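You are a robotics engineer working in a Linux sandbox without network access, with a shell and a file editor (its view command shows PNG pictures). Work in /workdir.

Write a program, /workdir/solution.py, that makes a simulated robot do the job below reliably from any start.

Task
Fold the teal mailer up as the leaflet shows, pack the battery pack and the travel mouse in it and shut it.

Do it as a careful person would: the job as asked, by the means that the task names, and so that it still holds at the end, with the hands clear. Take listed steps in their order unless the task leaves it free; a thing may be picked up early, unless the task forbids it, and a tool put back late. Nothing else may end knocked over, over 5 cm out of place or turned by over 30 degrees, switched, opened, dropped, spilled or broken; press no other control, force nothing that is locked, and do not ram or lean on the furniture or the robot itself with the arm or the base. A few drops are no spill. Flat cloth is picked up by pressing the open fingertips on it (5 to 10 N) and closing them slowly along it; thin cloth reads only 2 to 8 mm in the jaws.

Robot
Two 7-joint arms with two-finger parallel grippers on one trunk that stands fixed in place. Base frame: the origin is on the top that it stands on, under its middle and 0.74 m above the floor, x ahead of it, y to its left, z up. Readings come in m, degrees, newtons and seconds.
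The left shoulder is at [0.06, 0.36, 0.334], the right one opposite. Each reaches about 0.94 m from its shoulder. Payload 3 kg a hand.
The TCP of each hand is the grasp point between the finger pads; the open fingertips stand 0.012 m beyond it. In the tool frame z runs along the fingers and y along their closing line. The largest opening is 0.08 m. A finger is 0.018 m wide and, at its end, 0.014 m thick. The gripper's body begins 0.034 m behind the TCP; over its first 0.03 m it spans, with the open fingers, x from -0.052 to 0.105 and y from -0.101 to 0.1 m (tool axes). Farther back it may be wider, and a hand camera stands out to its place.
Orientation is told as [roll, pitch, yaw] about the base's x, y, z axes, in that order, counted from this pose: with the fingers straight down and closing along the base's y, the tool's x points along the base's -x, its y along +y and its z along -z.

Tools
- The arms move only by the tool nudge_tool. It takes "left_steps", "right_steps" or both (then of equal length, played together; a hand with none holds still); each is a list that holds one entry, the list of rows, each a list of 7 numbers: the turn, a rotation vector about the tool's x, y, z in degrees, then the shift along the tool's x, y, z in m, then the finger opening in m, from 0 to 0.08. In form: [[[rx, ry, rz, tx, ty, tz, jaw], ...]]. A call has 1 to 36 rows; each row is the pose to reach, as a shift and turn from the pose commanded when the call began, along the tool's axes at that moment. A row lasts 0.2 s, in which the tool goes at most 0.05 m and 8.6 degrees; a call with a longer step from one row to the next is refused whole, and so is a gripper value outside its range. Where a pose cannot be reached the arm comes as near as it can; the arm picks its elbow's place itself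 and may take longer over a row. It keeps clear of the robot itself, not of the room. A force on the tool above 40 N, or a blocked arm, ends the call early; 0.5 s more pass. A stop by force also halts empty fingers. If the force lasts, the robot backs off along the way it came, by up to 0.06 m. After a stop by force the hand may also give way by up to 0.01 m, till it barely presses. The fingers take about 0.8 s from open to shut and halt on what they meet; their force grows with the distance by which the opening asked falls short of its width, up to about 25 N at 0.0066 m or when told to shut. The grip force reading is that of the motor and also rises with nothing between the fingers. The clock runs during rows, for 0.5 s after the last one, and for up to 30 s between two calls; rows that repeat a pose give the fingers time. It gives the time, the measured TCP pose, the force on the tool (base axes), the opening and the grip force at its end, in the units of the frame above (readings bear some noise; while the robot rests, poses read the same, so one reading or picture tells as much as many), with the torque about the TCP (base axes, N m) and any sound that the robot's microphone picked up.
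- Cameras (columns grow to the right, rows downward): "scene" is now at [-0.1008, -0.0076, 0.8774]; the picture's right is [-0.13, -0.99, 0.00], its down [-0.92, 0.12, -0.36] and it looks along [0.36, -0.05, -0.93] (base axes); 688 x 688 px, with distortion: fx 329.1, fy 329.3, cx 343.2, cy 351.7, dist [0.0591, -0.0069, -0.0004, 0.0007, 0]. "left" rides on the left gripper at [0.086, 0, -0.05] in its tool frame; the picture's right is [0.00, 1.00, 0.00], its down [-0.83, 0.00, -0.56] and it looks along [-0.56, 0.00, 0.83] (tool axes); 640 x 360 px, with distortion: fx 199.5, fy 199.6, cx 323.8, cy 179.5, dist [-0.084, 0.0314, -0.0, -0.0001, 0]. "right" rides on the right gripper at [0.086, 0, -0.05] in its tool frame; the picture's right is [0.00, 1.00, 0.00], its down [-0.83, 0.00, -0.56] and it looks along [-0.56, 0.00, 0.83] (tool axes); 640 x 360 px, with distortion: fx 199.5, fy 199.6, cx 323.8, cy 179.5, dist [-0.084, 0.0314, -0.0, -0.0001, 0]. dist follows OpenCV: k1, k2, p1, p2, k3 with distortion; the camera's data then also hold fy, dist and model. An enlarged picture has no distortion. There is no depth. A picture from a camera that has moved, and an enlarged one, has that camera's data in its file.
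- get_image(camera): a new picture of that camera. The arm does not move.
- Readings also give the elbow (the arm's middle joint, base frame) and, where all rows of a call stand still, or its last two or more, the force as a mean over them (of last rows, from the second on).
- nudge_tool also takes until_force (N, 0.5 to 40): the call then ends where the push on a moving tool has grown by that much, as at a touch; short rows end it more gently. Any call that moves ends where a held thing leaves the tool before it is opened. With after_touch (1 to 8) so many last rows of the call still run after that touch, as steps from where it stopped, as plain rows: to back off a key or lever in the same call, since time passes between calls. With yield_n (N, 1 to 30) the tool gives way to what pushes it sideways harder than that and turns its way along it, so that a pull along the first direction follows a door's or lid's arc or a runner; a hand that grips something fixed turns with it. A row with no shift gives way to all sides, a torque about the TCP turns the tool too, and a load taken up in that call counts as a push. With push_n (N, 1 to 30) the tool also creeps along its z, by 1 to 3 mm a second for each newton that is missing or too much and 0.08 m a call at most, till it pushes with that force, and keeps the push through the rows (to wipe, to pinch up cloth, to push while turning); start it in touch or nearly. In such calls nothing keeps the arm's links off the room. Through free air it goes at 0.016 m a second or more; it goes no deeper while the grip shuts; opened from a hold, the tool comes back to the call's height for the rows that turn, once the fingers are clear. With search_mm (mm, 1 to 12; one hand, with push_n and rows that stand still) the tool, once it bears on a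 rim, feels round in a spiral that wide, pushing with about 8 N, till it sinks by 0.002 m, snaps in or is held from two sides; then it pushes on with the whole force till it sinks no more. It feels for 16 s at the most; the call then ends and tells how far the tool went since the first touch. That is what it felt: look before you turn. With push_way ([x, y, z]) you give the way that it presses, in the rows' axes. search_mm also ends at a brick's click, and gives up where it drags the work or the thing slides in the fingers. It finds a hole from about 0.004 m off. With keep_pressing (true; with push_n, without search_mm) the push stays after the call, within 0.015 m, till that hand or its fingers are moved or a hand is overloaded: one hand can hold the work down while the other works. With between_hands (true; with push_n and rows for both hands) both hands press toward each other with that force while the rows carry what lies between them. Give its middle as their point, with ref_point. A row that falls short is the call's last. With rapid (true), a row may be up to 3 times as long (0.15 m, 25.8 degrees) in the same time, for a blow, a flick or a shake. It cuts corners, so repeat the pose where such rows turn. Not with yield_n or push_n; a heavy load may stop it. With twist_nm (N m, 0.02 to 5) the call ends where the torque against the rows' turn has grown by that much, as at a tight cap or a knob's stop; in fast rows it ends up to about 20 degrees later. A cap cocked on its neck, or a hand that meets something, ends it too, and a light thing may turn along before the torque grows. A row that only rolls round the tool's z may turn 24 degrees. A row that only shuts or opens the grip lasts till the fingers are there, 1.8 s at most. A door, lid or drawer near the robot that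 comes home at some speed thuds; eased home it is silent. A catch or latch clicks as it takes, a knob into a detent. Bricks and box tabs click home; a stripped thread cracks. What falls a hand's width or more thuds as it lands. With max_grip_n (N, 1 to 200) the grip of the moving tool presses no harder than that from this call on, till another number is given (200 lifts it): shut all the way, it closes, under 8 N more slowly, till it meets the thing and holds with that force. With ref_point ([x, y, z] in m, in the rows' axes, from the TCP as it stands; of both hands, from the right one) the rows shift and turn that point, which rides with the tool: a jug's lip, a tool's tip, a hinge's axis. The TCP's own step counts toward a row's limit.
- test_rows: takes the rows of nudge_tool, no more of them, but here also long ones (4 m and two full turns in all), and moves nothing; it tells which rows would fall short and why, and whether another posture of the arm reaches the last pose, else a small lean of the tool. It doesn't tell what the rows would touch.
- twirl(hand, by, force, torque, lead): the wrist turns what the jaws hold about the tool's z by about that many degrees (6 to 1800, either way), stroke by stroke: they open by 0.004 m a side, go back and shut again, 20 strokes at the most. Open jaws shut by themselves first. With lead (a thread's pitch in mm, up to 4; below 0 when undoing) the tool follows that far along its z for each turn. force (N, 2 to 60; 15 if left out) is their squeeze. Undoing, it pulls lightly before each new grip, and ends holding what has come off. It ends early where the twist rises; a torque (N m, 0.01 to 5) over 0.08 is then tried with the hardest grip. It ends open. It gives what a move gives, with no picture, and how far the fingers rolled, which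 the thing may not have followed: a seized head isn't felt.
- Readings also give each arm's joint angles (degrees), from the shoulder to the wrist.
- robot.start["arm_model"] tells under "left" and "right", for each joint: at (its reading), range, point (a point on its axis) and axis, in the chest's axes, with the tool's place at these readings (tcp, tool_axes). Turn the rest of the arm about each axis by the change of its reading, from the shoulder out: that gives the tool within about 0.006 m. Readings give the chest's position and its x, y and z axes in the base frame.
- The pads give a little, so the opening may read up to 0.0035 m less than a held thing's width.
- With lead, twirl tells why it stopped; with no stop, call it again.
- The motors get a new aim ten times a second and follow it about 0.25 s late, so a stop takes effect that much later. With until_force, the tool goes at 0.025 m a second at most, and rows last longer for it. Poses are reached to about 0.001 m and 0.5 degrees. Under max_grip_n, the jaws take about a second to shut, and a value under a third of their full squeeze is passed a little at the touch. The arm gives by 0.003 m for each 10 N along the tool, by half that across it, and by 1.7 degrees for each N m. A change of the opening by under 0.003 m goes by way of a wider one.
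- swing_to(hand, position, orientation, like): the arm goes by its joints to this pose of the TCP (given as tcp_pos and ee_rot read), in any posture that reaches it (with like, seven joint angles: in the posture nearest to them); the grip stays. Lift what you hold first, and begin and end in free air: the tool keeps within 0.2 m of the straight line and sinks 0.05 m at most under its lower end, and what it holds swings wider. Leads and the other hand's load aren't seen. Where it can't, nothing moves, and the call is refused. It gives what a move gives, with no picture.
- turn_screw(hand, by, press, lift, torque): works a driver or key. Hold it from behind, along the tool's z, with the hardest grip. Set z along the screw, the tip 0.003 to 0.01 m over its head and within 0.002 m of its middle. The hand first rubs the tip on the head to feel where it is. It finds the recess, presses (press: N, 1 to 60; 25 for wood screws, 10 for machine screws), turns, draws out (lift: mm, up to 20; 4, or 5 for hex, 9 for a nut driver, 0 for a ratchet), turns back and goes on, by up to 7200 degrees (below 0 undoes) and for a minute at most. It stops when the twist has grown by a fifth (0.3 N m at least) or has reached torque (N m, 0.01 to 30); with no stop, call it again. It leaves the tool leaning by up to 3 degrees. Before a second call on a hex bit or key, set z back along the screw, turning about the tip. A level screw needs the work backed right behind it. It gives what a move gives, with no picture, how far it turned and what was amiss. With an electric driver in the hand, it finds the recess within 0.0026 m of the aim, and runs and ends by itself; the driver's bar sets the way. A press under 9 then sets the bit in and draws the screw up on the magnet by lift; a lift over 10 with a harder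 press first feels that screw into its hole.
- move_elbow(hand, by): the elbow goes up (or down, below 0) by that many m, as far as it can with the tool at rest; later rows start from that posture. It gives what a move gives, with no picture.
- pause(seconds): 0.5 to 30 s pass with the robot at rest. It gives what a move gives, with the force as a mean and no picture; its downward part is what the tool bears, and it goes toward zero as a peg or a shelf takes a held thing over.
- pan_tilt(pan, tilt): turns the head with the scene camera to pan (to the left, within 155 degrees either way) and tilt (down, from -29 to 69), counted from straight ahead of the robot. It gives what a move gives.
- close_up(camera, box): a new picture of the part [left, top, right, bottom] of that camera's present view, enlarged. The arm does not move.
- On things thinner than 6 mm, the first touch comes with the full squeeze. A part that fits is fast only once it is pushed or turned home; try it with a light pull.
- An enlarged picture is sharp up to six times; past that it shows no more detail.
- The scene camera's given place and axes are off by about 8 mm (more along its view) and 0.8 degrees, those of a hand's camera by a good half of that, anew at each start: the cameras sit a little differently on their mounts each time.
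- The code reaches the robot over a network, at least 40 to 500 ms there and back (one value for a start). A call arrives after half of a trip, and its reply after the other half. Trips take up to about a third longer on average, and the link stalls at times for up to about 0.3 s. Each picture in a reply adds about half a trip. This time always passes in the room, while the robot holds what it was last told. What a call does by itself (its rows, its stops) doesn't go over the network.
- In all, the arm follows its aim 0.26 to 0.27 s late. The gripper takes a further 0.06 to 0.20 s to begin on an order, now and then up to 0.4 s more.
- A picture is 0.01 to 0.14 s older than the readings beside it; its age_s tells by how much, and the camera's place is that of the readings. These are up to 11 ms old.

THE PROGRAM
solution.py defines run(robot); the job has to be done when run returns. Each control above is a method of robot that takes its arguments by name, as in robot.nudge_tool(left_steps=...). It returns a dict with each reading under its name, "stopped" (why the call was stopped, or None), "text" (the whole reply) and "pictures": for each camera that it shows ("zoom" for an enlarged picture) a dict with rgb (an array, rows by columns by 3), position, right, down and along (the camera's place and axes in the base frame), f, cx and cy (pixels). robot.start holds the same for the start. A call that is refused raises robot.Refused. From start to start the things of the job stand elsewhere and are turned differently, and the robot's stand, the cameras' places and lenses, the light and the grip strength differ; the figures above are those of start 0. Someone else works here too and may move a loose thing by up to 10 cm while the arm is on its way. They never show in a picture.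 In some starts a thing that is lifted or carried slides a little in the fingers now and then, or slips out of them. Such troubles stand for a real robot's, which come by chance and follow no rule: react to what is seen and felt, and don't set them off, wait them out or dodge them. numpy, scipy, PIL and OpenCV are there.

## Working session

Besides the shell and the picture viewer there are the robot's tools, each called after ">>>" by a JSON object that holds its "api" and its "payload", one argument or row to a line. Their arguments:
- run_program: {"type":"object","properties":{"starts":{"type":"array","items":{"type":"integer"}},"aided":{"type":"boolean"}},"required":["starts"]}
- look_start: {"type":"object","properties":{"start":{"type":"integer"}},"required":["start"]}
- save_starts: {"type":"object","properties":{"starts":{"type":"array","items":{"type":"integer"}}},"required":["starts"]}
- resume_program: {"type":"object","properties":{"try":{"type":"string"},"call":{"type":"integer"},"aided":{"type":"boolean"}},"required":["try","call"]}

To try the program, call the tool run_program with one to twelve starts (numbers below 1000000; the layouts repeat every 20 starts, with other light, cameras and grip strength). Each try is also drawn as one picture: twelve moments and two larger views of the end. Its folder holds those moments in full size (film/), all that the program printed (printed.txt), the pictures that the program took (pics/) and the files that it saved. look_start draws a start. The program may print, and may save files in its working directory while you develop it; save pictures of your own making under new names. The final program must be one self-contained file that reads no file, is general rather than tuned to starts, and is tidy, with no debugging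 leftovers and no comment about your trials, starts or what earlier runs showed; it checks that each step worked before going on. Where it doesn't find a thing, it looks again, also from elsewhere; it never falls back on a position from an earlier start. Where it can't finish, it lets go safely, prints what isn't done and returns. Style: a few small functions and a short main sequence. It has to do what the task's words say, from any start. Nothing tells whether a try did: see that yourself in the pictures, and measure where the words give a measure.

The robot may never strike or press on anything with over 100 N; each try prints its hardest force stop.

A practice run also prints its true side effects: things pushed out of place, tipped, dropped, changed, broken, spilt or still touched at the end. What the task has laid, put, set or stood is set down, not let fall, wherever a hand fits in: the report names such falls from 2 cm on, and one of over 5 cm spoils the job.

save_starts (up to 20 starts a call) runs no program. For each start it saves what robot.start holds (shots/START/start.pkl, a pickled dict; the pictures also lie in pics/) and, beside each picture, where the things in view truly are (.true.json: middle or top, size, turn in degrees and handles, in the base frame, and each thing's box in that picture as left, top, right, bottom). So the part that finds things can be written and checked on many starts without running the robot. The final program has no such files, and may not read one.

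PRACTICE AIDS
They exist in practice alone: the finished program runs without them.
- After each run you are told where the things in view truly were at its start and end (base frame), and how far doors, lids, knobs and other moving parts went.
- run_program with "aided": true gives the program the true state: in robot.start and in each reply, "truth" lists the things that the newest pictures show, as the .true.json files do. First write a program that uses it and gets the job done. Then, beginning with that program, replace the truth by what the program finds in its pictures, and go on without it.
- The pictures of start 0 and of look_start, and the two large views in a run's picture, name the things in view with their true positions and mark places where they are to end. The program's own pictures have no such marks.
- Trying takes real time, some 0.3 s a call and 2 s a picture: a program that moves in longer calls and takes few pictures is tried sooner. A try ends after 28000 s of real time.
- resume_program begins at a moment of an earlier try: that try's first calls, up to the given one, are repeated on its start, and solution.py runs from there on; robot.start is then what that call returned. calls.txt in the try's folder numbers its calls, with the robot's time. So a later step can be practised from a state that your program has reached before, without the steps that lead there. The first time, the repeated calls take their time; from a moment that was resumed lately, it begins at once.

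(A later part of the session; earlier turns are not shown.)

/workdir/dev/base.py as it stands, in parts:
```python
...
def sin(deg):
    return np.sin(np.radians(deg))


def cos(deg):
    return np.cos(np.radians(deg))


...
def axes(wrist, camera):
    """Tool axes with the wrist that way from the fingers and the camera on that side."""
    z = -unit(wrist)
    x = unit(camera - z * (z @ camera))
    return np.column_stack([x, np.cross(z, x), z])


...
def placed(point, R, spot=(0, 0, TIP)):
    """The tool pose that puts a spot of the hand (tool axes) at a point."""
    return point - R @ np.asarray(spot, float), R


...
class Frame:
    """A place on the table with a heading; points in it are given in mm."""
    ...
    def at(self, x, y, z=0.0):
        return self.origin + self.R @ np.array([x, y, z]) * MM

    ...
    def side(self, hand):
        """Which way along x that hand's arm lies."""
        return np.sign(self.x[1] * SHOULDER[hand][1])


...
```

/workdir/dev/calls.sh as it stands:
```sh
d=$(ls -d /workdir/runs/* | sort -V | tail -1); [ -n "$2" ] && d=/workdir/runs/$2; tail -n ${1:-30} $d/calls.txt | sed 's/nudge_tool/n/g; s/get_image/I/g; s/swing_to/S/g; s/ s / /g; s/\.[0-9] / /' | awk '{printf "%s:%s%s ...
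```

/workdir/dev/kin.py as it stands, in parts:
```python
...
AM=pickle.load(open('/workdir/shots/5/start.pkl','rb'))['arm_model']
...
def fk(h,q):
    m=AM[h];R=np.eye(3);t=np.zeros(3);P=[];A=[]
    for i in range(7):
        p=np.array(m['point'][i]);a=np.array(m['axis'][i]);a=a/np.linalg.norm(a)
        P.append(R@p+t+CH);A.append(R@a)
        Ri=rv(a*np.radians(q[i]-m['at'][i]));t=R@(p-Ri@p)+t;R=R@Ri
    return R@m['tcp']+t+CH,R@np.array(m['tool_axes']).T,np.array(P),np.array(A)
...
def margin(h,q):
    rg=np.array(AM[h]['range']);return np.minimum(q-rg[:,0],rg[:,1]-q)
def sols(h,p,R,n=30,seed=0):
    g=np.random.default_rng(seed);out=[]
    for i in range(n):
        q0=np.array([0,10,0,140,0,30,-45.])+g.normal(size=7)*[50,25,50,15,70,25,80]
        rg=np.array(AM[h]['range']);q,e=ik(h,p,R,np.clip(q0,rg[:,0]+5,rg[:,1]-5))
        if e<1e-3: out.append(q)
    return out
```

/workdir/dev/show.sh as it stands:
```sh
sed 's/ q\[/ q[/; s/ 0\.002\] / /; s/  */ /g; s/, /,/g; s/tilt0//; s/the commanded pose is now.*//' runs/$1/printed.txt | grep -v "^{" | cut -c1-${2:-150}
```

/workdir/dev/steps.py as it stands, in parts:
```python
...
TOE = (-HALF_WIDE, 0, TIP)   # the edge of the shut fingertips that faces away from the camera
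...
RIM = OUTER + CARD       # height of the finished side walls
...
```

```bash
cd /workdir; sh dev/show.sh 060_start0 170 | tail -75; cat dev/mock.py dev/kin.py dev/mont.py dev/rect.py; ls runs/060_start0
```

```text
 p29 r FW=86 LBE=91 LFE=91 LIW=90 LOW=90 LWT=89 RBE=90 RFE=90 RIW=110 ROW=90 RWT=70 @[0.372,-0.003,-91.0 
TXT 504.1 click,click heard: click,click
seat t=504 r p[0.3626,-0.0898,0.0276] d[-0.6 -1.1 7.5] F[-3.5,-7.3,25.1] g0.0098 q[ 50 20 -5 152 10 8 35]
 p30 r FW=86 LBE=91 LFE=91 LIW=90 LOW=90 LWT=89 RBE=90 RFE=90 RIW=91 ROW=90 RWT=89 @[0.372,-0.003,-91.0 
seat t=508 r p[0.3627,-0.0893,0.0276] d[-0.4 -1. 6.8] F[-2.8,-6.8,22.8] g0.0125 q[ 48 20 -4 153 11 7 34]
 p31 r FW=86 LBE=91 LFE=91 LIW=90 LOW=90 LWT=89 RBE=90 RFE=90 RIW=91 ROW=90 RWT=89 @[0.372,-0.003,-91.0 
== third 527.1
 p32 s LBE=89 LFE=89 LIW=90 LOW=90 LWT=89 RBE=89 RFE=89 RIW=91 ROW=90 RWT=88 @[0.372,-0.002,-90.0 
item t=536 l p[0.2784,0.3178,0.0185] d[ 0.3 -0.2 -0.1] F[0.2,0.5,1.0] g0.0534 q[ 13 14 -1 164 -5 34 -1]
 p33 s BW=84 FW=86 LBE=89 LFE=89 LIW=90 LOW=90 LWT=89 lid=-6 RWT=88 @[0.372,-0.002,-90.0 
item t=551 l p[0.3802,0.2397,0.0181] d[ 0.2 -0.3 -0.7] F[0.0,-0.8,0.2] g0.0313 q[ 21 18 0 163 -1 0 -87]
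in t=561 l p[0.374,-0.036,0.031] d[ 0. -1. 0.2] F[0.3,0.2,-0.7] g0.0313 q[ 70 29 -15 134 22 20 36]
 p34 l BW=84 FW=86 LBE=89 LIW=90 LOW=90 LWT=89 lid=-6 RFE=89 RIW=91 ROW=90 RWT=88 @[0.372,-0.002,-90.0 
 p35 s LBE=89 LIW=90 LOW=90 LWT=89 lid=-6 RFE=89 RIW=91 ROW=90 RWT=88 @[0.372,-0.002,-90.0 
item t=582 r p[0.3116,-0.3808,0.0222] d[ 0.9 -1.4 0.9] F[0.6,-0.4,-0.4] g0.0499 q[ -2 13 -1 162 -8 32 -2]
 p36 s BW=84 FW=86 LBE=89 LWT=89 lid=-6 RFE=89 RIW=91 ROW=90 RWT=88 @[0.372,-0.002,-90.0 
item t=597 r p[0.3806,-0.2406,0.0211] d[ 0.6 -0.6 -0.2] F[0.3,-1.1,-0.4] g0.0501 q[ 20 17 0 163 -4 0 17]
in t=604 r p[0.3743,0.0195,0.0338] d[ 0.3 -0.5 0.5] F[0.5,0.5,-0.5] g0.0501 q[ 40 26 8 137 -12 18 59]
 p37 r BW=84 FW=86 LBE=89 LFE=89 LIW=90 LOW=90 LWT=89 lid=-6 RBE=89 RIW=91 ROW=90 RWT=88 @[0.372,-0.002,-90.0 
== fourth 616.0
 p38 s LBE=89 LFE=89 LIW=90 LOW=90 LWT=89 RBE=89 RFE=89 RIW=91 ROW=90 RWT=88 @[0.372,-0.002,-90.0 
grip t=627 l p[0.3411,0.0844,0.0446] d[ 0.1 -1.1 -0.4] F[0.0,-0.9,-0.9] g0.0095 q[ 57 18 -20 151 -80 4 118]
STOP 635.6 stopped in row 9 (right hand): the force on the tool passed its limit at 51 N (the readings are from after the stop); 
tuck t=638 r p[0.4358,-0.073,0.2101] d[ 0.7 -1.9 -0.5] F[0.2,-0.6,0.9] g0.0024 q[ 99 -12 -69 149 82 31 46]
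 p39 r BW=84 FW=86 LBE=90 LIW=91 LOW=90 LWT=89 lid=4 RIW=91 RWT=88 TF=2 @[0.372,0.0,-89.0 
STOP 639.5 stopped in row 3 (right hand): the force on the tool passed its limit at 47 N (the readings are from after the stop); 
twisted t=640 r p[0.4324,-0.0688,0.2054] d[0. 0. 0.] F[-0.2,-0.3,0.1] g0.0024 q[100 -10 -69 149 85 31 42]
 p40 r BW=84 FW=86 LBE=90 LIW=91 LOW=90 LWT=89 lid=4 RIW=91 RWT=88 TF=5 @[0.372,0.0,0.003] -90.0 
 p41 r BW=84 FW=86 LBE=90 LIW=92 LOW=90 LWT=89 RFE=89 RIW=91 TF=39 @[0.372,0.001,-89.0 
wing90 t=660 r p[0.4137,-0.0998,0.1257] d[-0.6 -1.2 -0.1] F[1.4,-2.0,-0.3] g0.0392 q[-28 15 47 150 94 47 20]
 p42 r FW=86 LBE=90 LIW=92 LOW=90 LWT=89 lid=8 RBE=89 RIW=91 RLW=84 ROW=90 RWT=88 @[0.37,0.001,-91.0 tilt1
STOP 665.7 stopped in row 21 (right hand): the held thing left the tool; 
wing170 t=667 r p[0.4238,-0.0714,0.127] d[ 0.1 -0.6 1.2] F[1.6,-2.7,0.8] g0.0079 q[-24 18 48 147 96 44 21]
 p43 r FW=86 LBE=90 LIW=92 LOW=90 LWT=89 lid=6 RBE=89 RIW=91 RLW=166 ROW=90 RWT=88 TF=39 @[0.369,0.003,-90.0 
 p44 r BW=85 FW=86 LBE=90 LIW=92 LOW=90 LWT=89 lid=2 RBE=89 RLW=93 ROW=90 RWT=88 @[0.37,0.002,-90.0 
 p45 s LIW=92 LOW=90 LWT=88 lid=2 RBE=89 RFE=89 RIW=91 RLW=93 ROW=90 RWT=88 TF=39 @[0.37,0.002,-90.0 
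grip t=688 r p[0.3394,-0.0857,0.0444] d[ 0.4 -0.2 -0.6] F[-1.1,-1.9,3.8] g0.0093 q[ 60 18 -23 151 -80 2 118]
wing90 t=699 l p[0.413,0.0994,0.1257] d[ 0.7 0.8 -0.1] F[1.0,1.7,-0.3] g0.0389 q[-26 14 46 150 96 48 20]
 p46 l FW=86 LBE=89 LIW=92 LLW=88 LOW=90 LWT=88 lid=6 RBE=90 RIW=92 RLW=92 ROW=90 RWT=88 @[0.37,0.002,-89.0 
STOP 704.5 stopped in row 21 (left hand): the held thing left the tool; 
wing170 t=706 l p[0.4224,0.0706,0.1265] d[ 0.7 -0.2 0.7] F[0.6,2.0,-0.4] g0.0081 q[-25 18 49 147 97 44 20]
 p47 l FW=86 LBE=89 LIW=92 LLW=167 LWT=88 lid=6 RBE=90 RIW=92 RLW=92 ROW=90 RWT=88 TF=39 @[0.368,0.002,0.003] -89.0 tilt1
 p48 l BW=85 FW=86 LBE=89 LLW=95 LOW=90 LWT=88 RBE=89 RIW=92 RLW=92 ROW=90 RWT=88 @[0.369,0.002,-90.0 
== fifth 717.9
 p49 s LBE=89 LIW=92 LLW=95 LOW=90 LWT=88 RBE=89 RIW=92 RLW=92 ROW=90 RWT=87 TF=39 @[0.369,0.001,-90.0 
SWINGSTOP 721.5 left stopped (left hand): the arm was blocked (forearm on something outside); 
STOP 723.5 stopped in row 2 (left hand): the arm was blocked; 
TXT 723.5 None the left forearm leant on something,up to 37 N | hardest press of base,trunk or arm so far: 402 N
TXT 725.5 None hardest press of base,trunk or arm so far: 402 N
STOP 727.9 stopped in row 6 (left hand): the arm was blocked (forearm on something outside); 
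TXT 727.9 None the left forearm leant on something,up to 53 N | hardest press of base,trunk or arm so far: 402 N
hold t=728 l p[0.3495,0.1801,0.0725] d[-0. 0. 0.1] F[-0.1,0.0,0.5] g0.0 q[-62 39 58 158 70 39 12]
TXT 733.8 None the left forearm leant on something,up to 22 N | hardest press of base,trunk or arm so far: 402 N
 p50 l BW=85 FW=86 LIW=92 LLW=95 LOW=90 LWT=88 RBE=89 RIW=92 RLW=92 RWT=87 TF=39 @[0.369,0.001,-90.0 
TXT 739.2 None the left forearm leant on something,up to 18 N | hardest press of base,trunk or arm so far: 402 N
48 t=739 r p[0.3496,0.0156,0.1225] d[-0.5 -0.4 -0.4] F[-1.2,-0.5,2.7] g0.0754 q[ 18 16 31 134 8 44 -48]
 p51 l BW=85 FW=86 LIW=92 LLW=95 LOW=90 LWT=88 lid=53 RFE=89 RIW=92 RLW=92 RWT=87 TF=60 @[0.355,0.001,-90.0 
TXT 744.8 None the left forearm leant on something,up to 17 N | hardest press of base,trunk or arm so far: 402 N
113 t=745 r p[0.3538,0.0154,0.107] d[-0.1 -0.6 -0.6] F[-0.7,-0.3,1.6] g0.0501 q[ 31 13 20 143 -21 23 -21]
 p52 l BW=85 FW=86 LFE=89 LIW=92 LLW=95 LOW=90 LWT=88 lid=69 RIW=92 RLW=92 RWT=87 TF=53 @[0.392,-0.001,-91.0 
TXT 748.3 None the left forearm leant on something,up to 16 N | hardest press of base,trunk or arm so far: 402 N
67 t=748 r p[0.3438,0.0157,0.0885] d[-0.2 -0.3 -0.1] F[-1.2,0.0,2.0] g0.0494 q[ 45 15 5 144 -56 18 13]
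 p53 l BW=85 FW=86 LFE=89 LIW=92 LLW=95 LOW=90 LWT=88 lid=80 RIW=92 RLW=92 RWT=87 TF=48 @[0.395,-0.001,-91.0 
TXT 752.0 None the left forearm leant on something,up to 16 N | hardest press of base,trunk or arm so far: 402 N
78 t=752 r p[0.331,0.0156,0.0834] d[ 0.2 -0.4 -0.2] F[0.3,-0.9,1.4] g0.0717 q[ 32 16 19 145 -26 20 -16]
 p54 l BW=85 FW=86 LFE=89 LIW=92 LLW=95 LOW=90 LWT=88 lid=86 RIW=92 RLW=92 RWT=87 TF=39 @[0.392,-0.001,-90.0 
TXT 755.4 None the left forearm leant on something,up to 15 N | hardest press of base,trunk or arm so far: 402 N
TXT 757.2 None hardest press of base,trunk or arm so far: 402 N
TXT 760.1 None hardest press of base,trunk or arm so far: 402 N
90 t=760 r p[0.3326,0.0164,0.0765] d[-0.3 -0.9 5.4] F[-2.9,-5.9,18.2] g0.0712 q[ 25 18 26 142 -14 24 -27]
 p55 l BW=84 FW=86 LFE=89 LIW=92 LLW=95 LOW=90 LWT=88 lid=95 RIW=92 RLW=92 RWT=87 TF=-4 @[0.392,-0.001,-90.0 
TXT 789.2 None hardest press of base,trunk or arm so far: 402 N
 p56 l BW=84 FW=86 LFE=89 LIW=92 LLW=95 LOW=90 LWT=88 lid=77 RIW=92 RLW=92 RWT=87 TF=11 @[0.391,-0.001,-90.0 
TXT 791.3 None hardest press of base,trunk or arm so far: 402 N
 p57 s LFE=89 LIW=92 LLW=95 LOW=90 LWT=88 RBE=89 RIW=92 RLW=92 ROW=90 RWT=87 TF=11 @[0.391,-0.001,-90.0 
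"""Kinematic dry run: follows the rows with IK, no physics."""
import sys,pickle,numpy as np
sys.path.insert(0,'/workdir/dev')
from kin import *
D=np.diag([-1.,1,-1])
class Mock:
    class Refused(Exception): pass
    def __init__(s):
        s.q={'left':np.array([1.7,-9.6,17.4,137.3,3.6,51.9,16.6]),'right':np.array([.4,-7.6,.9,130.5,.1,57.1,1.3])}
        s.T={h:fk(h,s.q[h])[:2] for h in s.q}; s.jaw={h:.08 for h in s.q}; s.t=0; s.log=[]; s.n=0; s.start=s.reply(); s.frames=[]
    def reply(s):
        r={'stopped':None,'text':'','time_s':s.t,'pictures':{}}
        for h in s.q:
            p,R=s.T[h]; r[h+'_tcp_pos']=p.round(4).tolist(); r[h+'_ee_rot']=Rot.from_matrix(R@D).as_euler('xyz',degrees=True).tolist()
            r[h+'_contact_force']=np.random.randn(3)*0 if not getattr(s,'paused',0)%2==0 else -s.T[h][1][:,0]*-5; r[h+'_finger_gap']=s.jaw[h]; r[h+'_joint angles']=s.q[h].tolist(); r[h+'_grip_force']=0
        return r
    def to(s,h,p,R,q0=None):
        q0=s.q[h] if q0 is None else q0; home=np.array(q0,float); home[2]=0; home[4]*=.9
        q,e=ik(h,p,R,q0,it=80,pull=.03,home=home); s.q[h]=q; s.T[h]=(p,R); s.log.append((h,q,e,fk(h,q)[2][3]))
    def nudge_tool(s,left_steps=None,right_steps=None,**k):
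        T0=dict(s.T); n=len((left_steps or right_steps)[0]); s.n+=1
        for i in range(n):
            for h,st in(('left',left_steps),('right',right_steps)):
                if st:
                    r=st[0][i];p,R=T0[h]; s.to(h,p+R@r[3:6],R@rv(np.radians(r[:3]))); s.jaw[h]=r[6]
            s.frames.append((dict(s.T),dict(s.jaw),dict(s.q)))
        s.t+=n*.2+.7; return s.reply()
    def swing_to(s,hand,position,orientation,like):
        s.to(hand,np.array(position),Rot.from_euler('xyz',orientation,degrees=True).as_matrix()@D,like); s.t+=3; s.n+=1
        s.frames.append((dict(s.T),dict(s.jaw),dict(s.q))); return s.reply()
    def pause(s,seconds): s.paused=getattr(s,'paused',0)+(seconds<2); s.t+=seconds; s.n+=1; return s.reply()
    def report(s,tag):
        out=f'{tag:10s} t{s.t:4.0f} n{s.n}'
        for h in s.q:
            L=[l for l in s.log if l[0]==h]
            if not L: continue
            Q=np.array([l[1] for l in L]); E=np.array([l[3] for l in L])
            out+=f" | {h[0]} err{max(l[2] for l in L)*1e3:.0f} q4<{Q[:,3].max():.0f} q5 {Q[:,4].min():.0f}..{Q[:,4].max():.0f} q6 {Q[:,5].min():.0f}..{Q[:,5].max():.0f} q7 {Q[:,6].min():.0f}..{Q[:,6].max():.0f} ey{np.abs(E[:,1]).max():.2f}"
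        out+=f' gap{min([hand_gap(f) for f in s.frames[::2]]+[1])*1e3:.0f}'
        print(out); s.log=[]; s.frames=[]
# hand as a point cloud (tool axes, mm above the tips)
def box_pts(x0,x1,y0,y1,z0,z1,n=12):
    g=[np.linspace(a,b,max(2,int((b-a)/n)+1)) for a,b in((x0,x1),(y0,y1),(z0,z1))]
    P=np.stack(np.meshgrid(*g),-1).reshape(-1,3); return P[(np.isin(P[:,0],(x0,x1)))|(np.isin(P[:,1],(y0,y1)))|(np.isin(P[:,2],(z0,z1)))]
def cyl(r,z0,z1): return np.array([[r*np.cos(a),r*np.sin(a),z] for a in np.arange(0,6.28,.3) for z in np.arange(z0,z1+1,15)])
BODY=np.vstack([box_pts(-23,23,-100,100,46,120),box_pts(-52,-30,-17,17,54,95),box_pts(73,105,-13,13,56,90),np.linspace([28,0,103],[80,0,78],6),cyl(44,115,250)])
def cloud(T,jaw):
    j=jaw*500; P=np.vstack([BODY]+[box_pts(-9,9,*sorted((s*j,s*(j+14.5))),0,16,7) for s in(1,-1)]+[box_pts(-9,9,*sorted((s*(j+8),s*(j+27))),30,46,7) for s in(1,-1)])
    return T[0]+(P*[1,1,-1]+[0,0,12.3])@T[1].T*1e-3
from scipy.spatial import cKDTree
def hand_gap(f):
    T,j,q=f
    if np.linalg.norm(T['left'][0]-T['right'][0])>.4: return 1
    return cKDTree(cloud(T['left'],j['left'])).query(cloud(T['right'],j['right']))[0].min()
import numpy as np,pickle
from scipy.spatial.transform import Rotation as Rot
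AM=pickle.load(open('/workdir/shots/5/start.pkl','rb'))['arm_model']
CH=np.array([0,0,.334])
def rv(v):
    a=np.linalg.norm(v)
    if a<1e-12: return np.eye(3)
    k=v/a;K=np.array([[0,-k[2],k[1]],[k[2],0,-k[0]],[-k[1],k[0],0]]);return np.eye(3)+np.sin(a)*K+(1-np.cos(a))*K@K
def fk(h,q):
    m=AM[h];R=np.eye(3);t=np.zeros(3);P=[];A=[]
    for i in range(7):
        p=np.array(m['point'][i]);a=np.array(m['axis'][i]);a=a/np.linalg.norm(a)
        P.append(R@p+t+CH);A.append(R@a)
        Ri=rv(a*np.radians(q[i]-m['at'][i]));t=R@(p-Ri@p)+t;R=R@Ri
    return R@m['tcp']+t+CH,R@np.array(m['tool_axes']).T,np.array(P),np.array(A)
def ik(h,p,R,q0,it=60,pull=0.,home=None):
    rg=np.array(AM[h]['range']);lo,hi=rg[:,0]+1,rg[:,1]-1;q=np.array(q0,float)
    for k in range(it):
        x,Q,P,A=fk(h,q);e=np.r_[p-x,.3*Rot.from_matrix(R@Q.T).as_rotvec()]
        if np.linalg.norm(e)<2e-4 and (not pull or k>8): break
        J=np.vstack([np.cross(A,x-P).T,.3*A.T]);n=np.linalg.norm(e);e=e*min(1,.08/n)
        w=np.ones(7)
        for _ in range(3):
            Jw=J*w;G=Jw.T@np.linalg.inv(Jw@Jw.T+1e-5*np.eye(6));d=w*(G@e)
            if pull: z=np.radians(home-q)*pull*w;d+=z-w*(G@(J@z))
            qn=q+np.degrees(d);bad=((qn<lo)|(qn>hi))&(w>0)
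            if not bad.any():break
            w[bad]=0
        q=np.clip(qn,lo,hi)
    x,Q,P,A=fk(h,q)
    return q,np.linalg.norm(p-x)+.3*np.linalg.norm(Rot.from_matrix(R@Q.T).as_rotvec())
def margin(h,q):
    rg=np.array(AM[h]['range']);return np.minimum(q-rg[:,0],rg[:,1]-q)
def sols(h,p,R,n=30,seed=0):
    g=np.random.default_rng(seed);out=[]
    for i in range(n):
        q0=np.array([0,10,0,140,0,30,-45.])+g.normal(size=7)*[50,25,50,15,70,25,80]
        rg=np.array(AM[h]['range']);q,e=ik(h,p,R,np.clip(q0,rg[:,0]+5,rg[:,1]-5))
        if e<1e-3: out.append(q)
    return out
import sys,glob,os
from PIL import Image,ImageDraw
# mont.py cols width names... (names relative to newest run unless they hold a slash)
cols,w=int(sys.argv[1]),int(sys.argv[2]); d=os.environ.get('D') or sorted(glob.glob('/workdir/runs/*'),key=lambda s:int(os.path.basename(s).split('_')[0]))[-1]
fs=[]
for n in sys.argv[3:]: fs+=sorted(glob.glob(n if n.startswith(('/','runs')) else f'{d}/{n}'+('' if n.endswith('.png') else '.png')))
ims=[Image.open(f).convert('RGB') for f in fs]; ims=[i.resize((w,int(i.height*w/i.width)),Image.LANCZOS) for i in ims]
rows=[ims[i:i+cols] for i in range(0,len(ims),cols)]
W=Image.new('RGB',(w*cols,sum(max(i.height for i in r) for r in rows))); y=0;k=0
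for r in rows:
    for j,i in enumerate(r):
        ImageDraw.Draw(i).text((4,2),os.path.basename(fs[k]),fill=(255,255,0)); k+=1; W.paste(i,(j*w,y))
    y+=max(i.height for i in r)
W.save('/workdir/pics/m.png')
import pickle,numpy as np,cv2,glob,sys
from PIL import Image,ImageDraw
def proj(p,X):
    d=X-p['position']; z=d@p['along']; x=d@p['right']/z; y=d@p['down']/z
    if p.get('dist') is not None:
        k1,k2,p1,p2,k3=p['dist']; r=x*x+y*y; g=1+k1*r+k2*r*r+k3*r**3
        x,y=x*g+2*p1*x*y+p2*(r+2*x*x),y*g+p1*(r+2*y*y)+2*p2*x*y
    return np.stack([p['cx']+p['f']*x,p['cy']+p.get('fy',p['f'])*y],-1)
if __name__=='__main__':
    d='runs/006_start8'; o=np.array([0.313,-0.104,0.003]); a=np.radians(91)
    M=np.array([[np.cos(a),-np.sin(a),0],[np.sin(a),np.cos(a),0],[0,0,1]])
    s=0.00025; xs=np.arange(-.23,.23,s); ys=np.arange(.29,-.13,-s); X,Y=np.meshgrid(xs,ys)
    P=np.stack([X,Y,0*X],-1)@M.T+o; out=None
    for n in ['a']+[f'z{i}' for i in range(8)]:
        p=pickle.load(open(f'{d}/{n}.pkl','rb')); uv=proj(p,P).astype(np.float32); h,w=p['rgb'].shape[:2]
        im=cv2.remap(p['rgb'],uv[...,0],uv[...,1],cv2.INTER_CUBIC); ok=(uv[...,0]>1)&(uv[...,0]<w-2)&(uv[...,1]>1)&(uv[...,1]<h-2)
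        if out is None: out=im
        else: out[ok]=im[ok]
    np.save('dev/rect.npy',out)
    I=Image.fromarray(out); D=ImageDraw.Draw(I)
    for x in np.arange(-.22,.23,.02): D.line([((x+.23)/s,0),((x+.23)/s,12)],fill='red'); D.text(((x+.23)/s,14),'%d'%round(x*1000),fill='black')
    for y in np.arange(-.12,.29,.02): D.line([(0,(.29-y)/s),(12,(.29-y)/s)],fill='red'); D.text((14,(.29-y)/s),'%d'%round(y*1000),fill='black')
    I.save('pics/rect.png')
calls.txt
film
film.png
p01.pkl
p01.png
p02.pkl
p02.png
p03.pkl
p03.png
p04.pkl
p04.png
p05.pkl
p05.png
p06.pkl
p06.png
p07.pkl
p07.png
p08.pkl
p08.png
p09.pkl
p09.png
p10.pkl
p10.png
p11.pkl
p11.png
p12.pkl
p12.png
p13.pkl
p13.png
p14.pkl
p14.png
p15.pkl
p15.png
p16.pkl
p16.png
p17.pkl
p17.png
p18.pkl
p18.png
p19.pkl
p19.png
p20.pkl
p20.png
p21.pkl
p21.png
p22.pkl
p22.png
p23.pkl
p23.png
p24.pkl
p24.png
p25.pkl
p25.png
p26.pkl
p26.png
p27.pkl
p27.png
p28.pkl
p28.png
p29.pkl
p29.png
p30.pkl
p30.png
p31.pkl
p31.png
p32.pkl
p32.png
p33.pkl
p33.png
p34.pkl
p34.png
p35.pkl
p35.png
p36.pkl
p36.png
p37.pkl
p37.png
p38.pkl
p38.png
p39.pkl
p39.png
p40.pkl
p40.png
p41.pkl
p41.png
p42.pkl
p42.png
p43.pkl
p43.png
p44.pkl
p44.png
p45.pkl
p45.png
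p46.pkl
p46.png
p47.pkl
p47.png
p48.pkl
p48.png
p49.pkl
p49.png
p50.pkl
p50.png
p51.pkl
p51.png
p52.pkl
p52.png
p53.pkl
p53.png
p54.pkl
p54.png
p55.pkl
p55.png
p56.pkl
p56.png
p57.pkl
p57.png
pics
printed.txt
solution.py
```

View /workdir/start0/pics/000_scene.png

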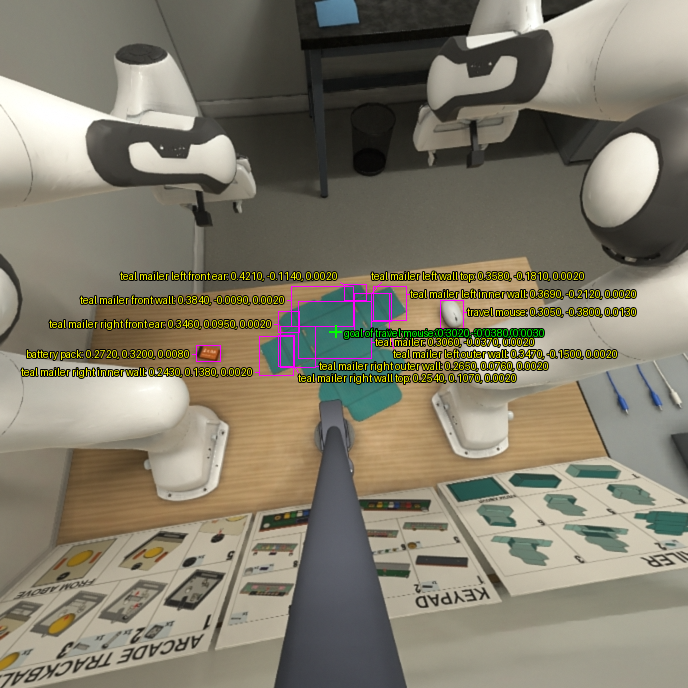

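```bash
cd /workdir; D=runs/060_start0 python dev/mont.py 3 560 p38 p45 p49 p39 p41 p44 p51 p52 p55; grep -n "" runs/060_start0/calls.txt | tail -5; sh dev/calls.sh 130 060_start0
```

```text
326:326 789.5 s get_image
327:327 791.3 s nudge_tool
328:328 795.9 s swing_to
329:329 799.1 s swing_to
330:330 799.4 s get_image
201:477n 202:477I 203:481n 204:482n 205:482I 206:483I 207:485n 208:485I 209:488n 210:489I 211:491n 212:492I 213:494n 214:497n 215:499n 216:499I 217:504n 218:504I 219:508n 220:508I 221:510n 222:514n 223:517n 224:522S 225:527S 226:527I 227:532S 228:534n 229:536n 230:538n 231:540n 232:541n 233:543n 234:543I 235:547S 236:549n 237:551n 238:558n 239:561n 240:561I 241:563n 242:568n 243:573S 244:573I 245:578S 246:580n 247:582n 248:585n 249:586n 250:588n 251:590n 252:590I 253:593S 254:595n 255:597n 256:601n 257:604n 258:604I 259:606n 260:611n 261:616S 262:616I 263:622S 264:625n 265:627n 266:632S 267:635n 268:637n 269:637I 270:639n 271:639I 272:645n 273:647n 274:649n 275:649I 276:652S 277:655n 278:660n 279:660I 280:665n 281:667n 282:667I 283:671n 284:672I 285:673n 286:675n 287:678n 288:679I 289:683S 290:686n 291:687n 292:691S 293:693n 294:698n 295:699I 296:704n 297:706n 298:706I 299:710n 300:711I 301:712n 302:714n 303:717n 304:718I 305:721S 306:723n 307:725n 308:727n 309:731S 310:733n 311:734I 312:739n 313:739I 314:744n 315:745I 316:748n 317:748I 318:752n 319:752I 320:755n 321:757n 322:760n 323:760I 324:786pause 325:789n 326:789I 327:791n 328:795S 329:799S 330:799I 
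```

View /workdir/pics/m.png

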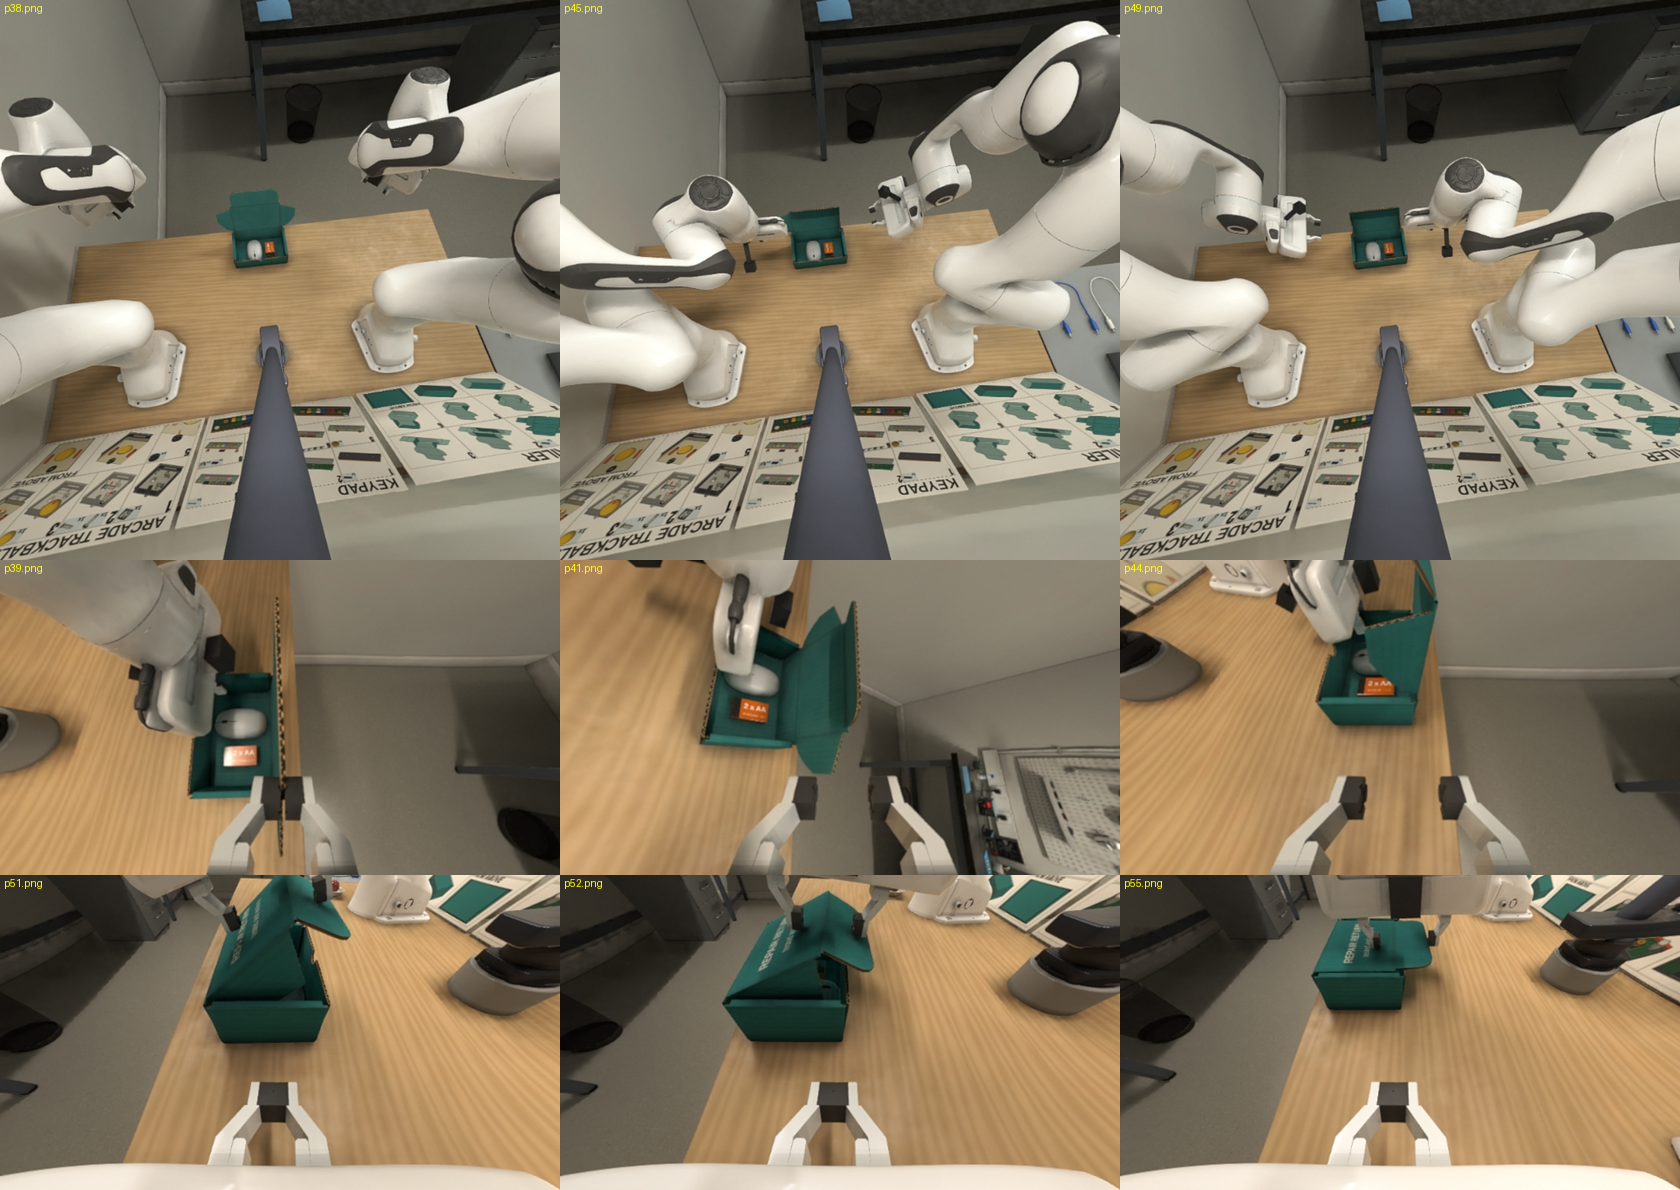

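```bash
cd /workdir; cat > dev/e2.py <<'E'
import sys; sys.path.insert(0,'/workdir/dev')
from kin import *
exec(open('/workdir/dev/base.py').read()+open('/workdir/dev/steps.py').read())
np.set_printoptions(precision=3,suppress=True,linewidth=200)
print(AM['left']['range'])
for org,yaw in (((.37,0),-90),((.37,-.08),-90),((.37,-.12),-90),((.37,-.05),-75),((.37,-.1),-70)):
    box=Frame(org,yaw); s=box.side('left')
    rest = placed(box.at(s * 88.5, -12, RIM), axes(s * box.x * sin(75) + Z * cos(75), Z), TOE)
    S=sols('left',*rest,n=40); out=[]
    for q in S:
        P=fk('left',q)[2]; out.append((P[2:6,1].max(),q,margin('left',q).min(),P[3]))
    out.sort(key=lambda o:o[0]); print(org,yaw,len(S))
    for o in out[::max(1,len(out)//6)]: print('  ',round(o[0],3),o[1].round(),round(o[2]),o[3])
E
python dev/e2.py
```

```text
[[-164.0, 164.0], [-99.0, 99.0], [-164.0, 164.0], [6.0, 174.0], [-164.0, 164.0], [-33.0, 179.0], [-209.0, 119.0]]
(0.37, 0) -90 34
   0.275 [ 45.  26. -26. 154. 110.  85.   6.] 20 [0.231 0.241 0.585]
   0.279 [ 38.  25. -20. 154. 109.  82.   5.] 20 [0.238 0.258 0.588]
   0.319 [ 19.  23.  -3. 153. 106.  75.   3.] 21 [0.251 0.298 0.591]
   0.443 [-29.  32.  42. 153.  97.  54.  -0.] 21 [0.279 0.421 0.569]
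   0.587 [ -48.   75.   36.  139. -109.  -31. -193.] 2 [0.312 0.567 0.35 ]
   0.635 [ -60.   89.   49.  131. -156.  -19. -148.] 8 [0.271 0.605 0.287]
   0.646 [-66.  96.  61. 131. 159. -19. -99.] 3 [0.254 0.612 0.26 ]
(0.37, -0.08) -90 28
   0.197 [-87. -45. 126. 152. 137. 101.  24.] 22 [0.113 0.099 0.523]
   0.251 [-129.  -26.  161.  149.  122.   79.    9.] 3 [0.215 0.215 0.582]
   0.294 [ 29.  25.   0. 149. 118.  72.   6.] 25 [0.242 0.257 0.585]
   0.346 [  6.  27.  22. 148. 114.  63.   2.] 26 [0.269 0.308 0.579]
   0.477 [-31.  46.  55. 146. 106.  39.  -7.] 28 [0.319 0.436 0.518]
   0.609 [-52.  90.  46. 149. -62. -15. 117.] 2 [0.302 0.572 0.278]
   0.612 [-53.  98.  67. 130. 140. -10. -73.] 1 [0.305 0.563 0.261]
(0.37, -0.12) -90 24
   0.158 [-85. -44. 128. 149. 141.  96.  26.] 23 [0.101 0.098 0.525]
   0.236 [-123.  -28.  161.  146.  127.   77.   12.] 3 [0.202 0.194 0.577]
   0.285 [ 32.  27.   3. 145. 123.  69.   7.] 29 [0.24  0.242 0.58 ]
   0.336 [  9.  30.  25. 144. 119.  60.   2.] 30 [0.273 0.291 0.572]
   0.463 [-25.  50.  55. 141. 112.  37. -10.] 33 [0.334 0.415 0.504]
   0.573 [ 138.  -90. -131.  147.  -50.  -21.  111.] 8 [0.336 0.528 0.282]
(0.37, -0.05) -75 22
   0.206 [ 138.   83.  -50.  163. -162.   97.   69.] 2 [-0.138  0.1    0.321]
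   0.248 [ 62.  24. -25. 160. 143.  82.   7.] 14 [0.182 0.204 0.593]
   0.311 [ 25.  22.   7. 159. 137.  73.  -2.] 15 [0.232 0.27  0.597]
   0.41 [-18.  32.  42. 156. 131.  59. -15.] 18 [0.285 0.373 0.571]
   0.487 [ 145.  -45. -126.  155.  129.   47.  -25.] 19 [0.309 0.452 0.525]
   0.517 [ 140.  -51. -123.  154.  128.   42.  -30.] 20 [0.313 0.482 0.5  ]
   0.546 [-44.  57.  59. 153. 128.  37. -35.] 21 [0.315 0.511 0.471]
   0.627 [-58.  83.  61. 147. 138.  16. -64.] 16 [0.289 0.593 0.333]
(0.37, -0.1) -70 17
   0.228 [-102.  -25.  153.  157.  161.   78.   11.] 3 [0.14  0.171 0.588]
   0.245 [ 66.  24. -17. 157. 158.  77.   7.] 6 [0.163 0.189 0.592]
   0.289 [ 35.  23.   8. 156. 154.  72.  -2.] 10 [0.214 0.236 0.594]
   0.306 [ 25.  24.  17. 155. 152.  70.  -5.] 12 [0.231 0.253 0.591]
   0.348 [  5.  28.  34. 154. 149.  66. -13.] 15 [0.266 0.297 0.579]
   0.439 [-21.  44.  52. 152. 145.  55. -29.] 19 [0.322 0.392 0.527]
   0.469 [ 153.  -50. -125.  151.  144.   51.  -35.] 11 [0.333 0.422 0.502]
   0.54 [ 142.  -66. -121.  149.  145.   40.  -51.] 19 [0.344 0.495 0.423]
   0.576 [-45.  77.  60. 147. 147.  34. -63.] 17 [0.336 0.531 0.366]
```

```bash
cd /workdir; sh dev/show.sh 060_start0 150 | head -48; cat dev/top.py; python - <<'E'
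import pickle
s=pickle.load(open('shots/3/start.pkl','rb')); print([k for k in s]); print({k:(v if k!='rgb' else v.shape) for k,v in s['pictures']['scene'].items()})
E
```

```text
== second_b 357.4
 p01 s BW=91 FW=86 LFE=90 LIW=111 LOW=90 LWT=69 RBE=110 RFE=86 @[0.363,0.071,-122.0 
palm t=365 l p[0.401,0.1507,0.0306] d[0.1 0.4 0.8] F[0.8,2.4,2.7] g0.0092 q[ 18 19 9 152 -24 10 18]
 p02 l BW=92 FW=86 LFE=90 LIW=114 LOW=90 LWT=66 RBE=110 RFE=86 @[0.363,0.071,-122.0 
seat t=369 l p[0.4015,0.1505,0.0297] d[-1. 0.7 8. ] F[-6.2,5.3,26.7] g0.0093 q[ 19 19 7 153 -25 8 19]
 p03 l BW=91 FW=86 LFE=90 LIW=110 LOW=90 LWT=70 RBE=110 RFE=86 @[0.363,0.071,-122.0 
seat t=373 l p[0.4018,0.1505,0.0298] d[-0.2 0.6 6. ] F[-1.1,4.1,20.0] g0.0126 q[ 19 19 7 153 -25 8 19]
 p04 l BW=92 FW=86 LFE=90 LIW=109 LOW=90 LWT=70 RBE=110 RFE=86 @[0.363,0.071,-122.0 
eased t=378 r p[0.3245,-0.0545,0.06] d[-1.2 0.3 3.4] F[-3.7,2.1,11.6] g0.0801 q[ 64 16 -20 150 -88 6 -12]
 p05 r FW=86 LFE=90 LIW=110 LOW=90 LWT=69 RBE=108 RFE=86 @[0.364,0.071,-122.0 
palm t=383 l p[0.4016,0.1506,0.0303] d[ 0.1 -0.1 1.1] F[0.8,-0.3,3.6] g0.0091 q[ 18 19 8 153 -24 9 18]
 p06 l FW=86 LFE=90 LIW=112 LOW=90 LWT=68 RBE=108 RFE=86 @[0.364,0.071,-122.0 
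seat t=387 l p[0.4022,0.1503,0.0296] d[-0.7 0.5 7.8] F[-4.0,3.8,26.0] g0.0094 q[ 19 20 8 153 -25 8 18]
 p07 l BW=91 FW=86 LFE=90 LIW=109 LOW=90 LWT=71 RBE=108 RFE=86 @[0.364,0.071,-122.0 
seat t=391 l p[0.4025,0.1504,0.0295] d[-0.7 0.5 7.6] F[-4.5,3.7,25.3] g0.0124 q[ 19 20 7 153 -25 8 19]
 p08 l BW=91 FW=86 LFE=90 LIW=107 LOW=90 LWT=72 RBE=108 RFE=86 @[0.364,0.071,-122.0 
eased t=396 r p[0.3268,-0.056,0.0603] d[-0.6 0.1 3.2] F[-0.5,1.3,11.1] g0.0801 q[ 63 15 -21 150 -88 7 -12]
 p09 r BW=90 FW=86 LFE=90 LIW=109 LOW=90 LWT=69 RBE=108 RFE=86 @[0.364,0.071,-122.0 
palm t=401 l p[0.4014,0.1506,0.0303] d[0.1 0.1 1.1] F[0.6,0.8,3.6] g0.0089 q[ 19 19 8 153 -24 9 18]
 p10 l BW=90 FW=86 LFE=90 LIW=111 LOW=90 LWT=69 RBE=108 RFE=86 @[0.364,0.07,-122.0 
TXT 405.4 click,click heard: click,click
seat t=405 l p[0.4019,0.1504,0.0278] d[-1. 0.6 7.1] F[-6.2,4.6,23.8] g0.0098 q[ 21 20 6 152 -26 8 20]
 p11 l BW=90 FW=86 LFE=90 LIW=92 LOW=90 LWT=88 RBE=108 RFE=86 @[0.365,0.07,-122.0 
seat t=409 l p[0.4022,0.1503,0.0274] d[-0.8 0.1 7.6] F[-4.8,1.4,25.3] g0.0126 q[ 20 20 6 152 -26 8 19]
 p12 l BW=90 FW=86 LFE=89 LIW=89 LOW=90 LWT=92 RBE=108 RFE=86 @[0.365,0.07,-122.0 
 p13 s BW=84 FW=86 LFE=89 LIW=88 LOW=90 LWT=92 lid=-7 RBE=88 RFE=86 @[0.365,0.07,-122.0 
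grip t=421 l p[0.4029,0.1499,0.0434] d[0. 0.4 1.4] F[-0.4,-0.5,0.0] g0.0097 q[ 14 17 13 153 -20 11 14]
 p14 s BW=84 FW=86 LFE=89 LIW=90 LOW=90 LWT=91 lid=-7 RBE=87 RFE=86 @[0.371,-0.001,-90.0 
 p15 r BW=84 FW=86 LFE=89 LIW=90 LOW=90 LWT=91 lid=-6 RBE=87 RFE=86 @[0.37,-0.001,0.041] -90.0 
 p16 r BW=84 FW=86 LFE=90 LIW=90 LOW=90 LWT=91 lid=-6 RBE=87 RFE=86 RIW=4 ROW=8 RWT=4 @[0.37,-0.001,-90.0 
up t=447 r p[0.3645,-0.1049,0.1179] d[-0.5 0.9 0.1] F[-0.3,-0.6,-0.4] g0.0002 q[ 90 2 -52 157 93 29 40]
 p17 r FW=86 LBE=90 LFE=90 LIW=90 LOW=90 LWT=91 RBE=89 RFE=89 RIW=6 ROW=85 RWT=7 @[0.371,-0.001,-90.0 
 p18 r BW=84 FW=86 LBE=90 LFE=90 LIW=90 LOW=90 LWT=91 lid=-6 RFE=86 @[0.371,-0.001,-90.0 
 p19 s BW=84 FW=86 LBE=90 LFE=90 LIW=90 LOW=90 LWT=91 lid=-6 RFE=86 @[0.371,-0.001,-90.0 
top t=461 l p[0.3635,0.1333,0.0668] d[-1.1 1.2 6.3] F[-6.4,5.0,20.6] g0.0796 q[ 14 10 23 162 13 1 24]
 p20 l BW=84 FW=86 LBE=91 LFE=91 LIW=90 LOW=90 LWT=89 lid=-6 @[0.372,-0.002,-90.0 
 p21 s BW=84 FW=86 LBE=91 LFE=91 LIW=90 LOW=90 LWT=89 lid=-6 @[0.372,-0.002,-90.0 
90 t=472 r p[0.3623,-0.1084,0.1232] d[ 0.3 -0.2 -0.2] F[1.0,-1.2,0.6] g0.0002 q[ 49 -1 -9 158 0 23 40]
 p22 r LBE=91 LFE=91 LIW=90 LOW=90 LWT=89 RBE=89 RFE=89 RIW=4 ROW=86 RWT=4 @[0.372,-0.002,-90.0 
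over t=477 r p[0.3625,-0.0715,0.0748] d[ 0.5 -0.3 0.2] F[1.4,-0.5,0.7] g0.0599 q[ 49 12 -5 152 4 16 41]
 p23 r FW=86 LBE=91 LFE=91 LIW=90 LOW=90 LWT=89 RBE=90 RFE=90 RIW=9 ROW=90 RWT=81 @[0.372,-0.002,-90.0 
STOP 481.2 stopped in row 11 (right hand): the held thing left the tool; 
145 t=482 r p[0.3627,-0.0778,0.0413] d[ 0.7 -0.4 1.7] F[2.3,-1.9,2.7] g0.0332 q[ 50 18 -5 152 8 10 37]
 p24 r FW=86 LBE=91 LFE=91 LIW=90 LOW=90 LWT=89 RBE=94 RFE=90 RIW=52 ROW=90 RWT=91 @[0.372,-0.002,-90.0 
 p25 s FW=86 LBE=91 LFE=91 LIW=90 LOW=90 LWT=89 RBE=94 RFE=90 RIW=52 ROW=90 RWT=91 @[0.372,-0.002,-90.0 
jaw t=485 r p[0.3617,-0.0824,0.0413] d[-0.3 0.1 0.3] F[1.4,-1.3,-0.6] g0.0246 q[ 49 17 -5 152 9 10 36]
 p26 r FW=86 LBE=91 LFE=91 LIW=90 LOW=90 LWT=89 RBE=93 RFE=90 RIW=64 ROW=90 RWT=91 @[0.372,-0.002,-91.0 
jaw t=489 r p[0.3617,-0.0898,0.0425] d[-0.3 -0.7 0.5] F[-2.6,-2.2,-0.5] g0.0139 q[ 21 18 22 156 25 1 17]
import pickle,sys,numpy as np,cv2
sys.path.insert(0,'/workdir/dev')
from rect import proj
from PIL import Image,ImageDraw
def top(p,s=.004,x=(-.25,.75),y=(-.85,.85),z=0):
    xs=np.arange(x[1],x[0],-s); ys=np.arange(y[1],y[0],-s); Y,X=np.meshgrid(ys,xs)
    uv=proj(p,np.stack([X,Y,0*X+z],-1)).astype(np.float32)
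    I=Image.fromarray(cv2.remap(p['rgb'],uv[...,0],uv[...,1],cv2.INTER_LINEAR)); D=ImageDraw.Draw(I)
    for g in np.arange(-.2,.71,.1):
        D.line([(0,(x[1]-g)/s),(6,(x[1]-g)/s)],fill='red'); D.line([(I.width/2-3,(x[1]-g)/s),(I.width/2+3,(x[1]-g)/s)],fill='red'); D.text((8,(x[1]-g)/s-5),'%.1f'%g,fill='yellow')
    for g in np.arange(-.8,.81,.2): D.line([((y[1]-g)/s,0),((y[1]-g)/s,6)],fill='red'); D.text(((y[1]-g)/s-8,7),'%.1f'%g,fill='yellow')
    return I
if __name__=='__main__':
    L=[top(pickle.load(open(f'/workdir/shots/{n}/start.pkl','rb'))['pictures']['scene']) for n in sys.argv[1:]]
    w,h=L[0].size; W=Image.new('RGB',(3*w,h*((len(L)+2)//3)))
    for i,I in enumerate(L): ImageDraw.Draw(I).text((w-30,h-14),sys.argv[1+i],fill='red'); W.paste(I,(i%3*w,i//3*h))
    W.save('/workdir/pics/m.png')
['stopped', 'text', 'time_s', 'left_tcp_pos', 'left_ee_rot', 'left_contact_force', 'left_ft_torque', 'left_finger_gap', 'left_grip_force', 'left_joint angles', 'left_elbow', 'right_tcp_pos', 'right_ee_rot', 'right_contact_force', 'right_ft_torque', 'right_finger_gap', 'right_grip_force', 'right_joint angles', 'right_elbow', 'chest position', 'chest axes', 'head pan, tilt', 'pictures', 'arm_model']
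{'position': array([-0.1027, -0.0269,  0.8801]), 'right': array([-0.4259, -0.9048,  0.    ]), 'down': array([-0.8282,  0.3899, -0.4026]), 'along': array([ 0.3642, -0.1714, -0.9154]), 'f': 325.6, 'cx': 343.2, 'cy': 351.7, 'fy': 325.9, 'dist': array([ 0.0591, -0.0069, -0.0004,  0.0007,  0.    ]), 'model': 'radial', 'age_s': 0.096, 'rgb': (688, 688, 3)}
```

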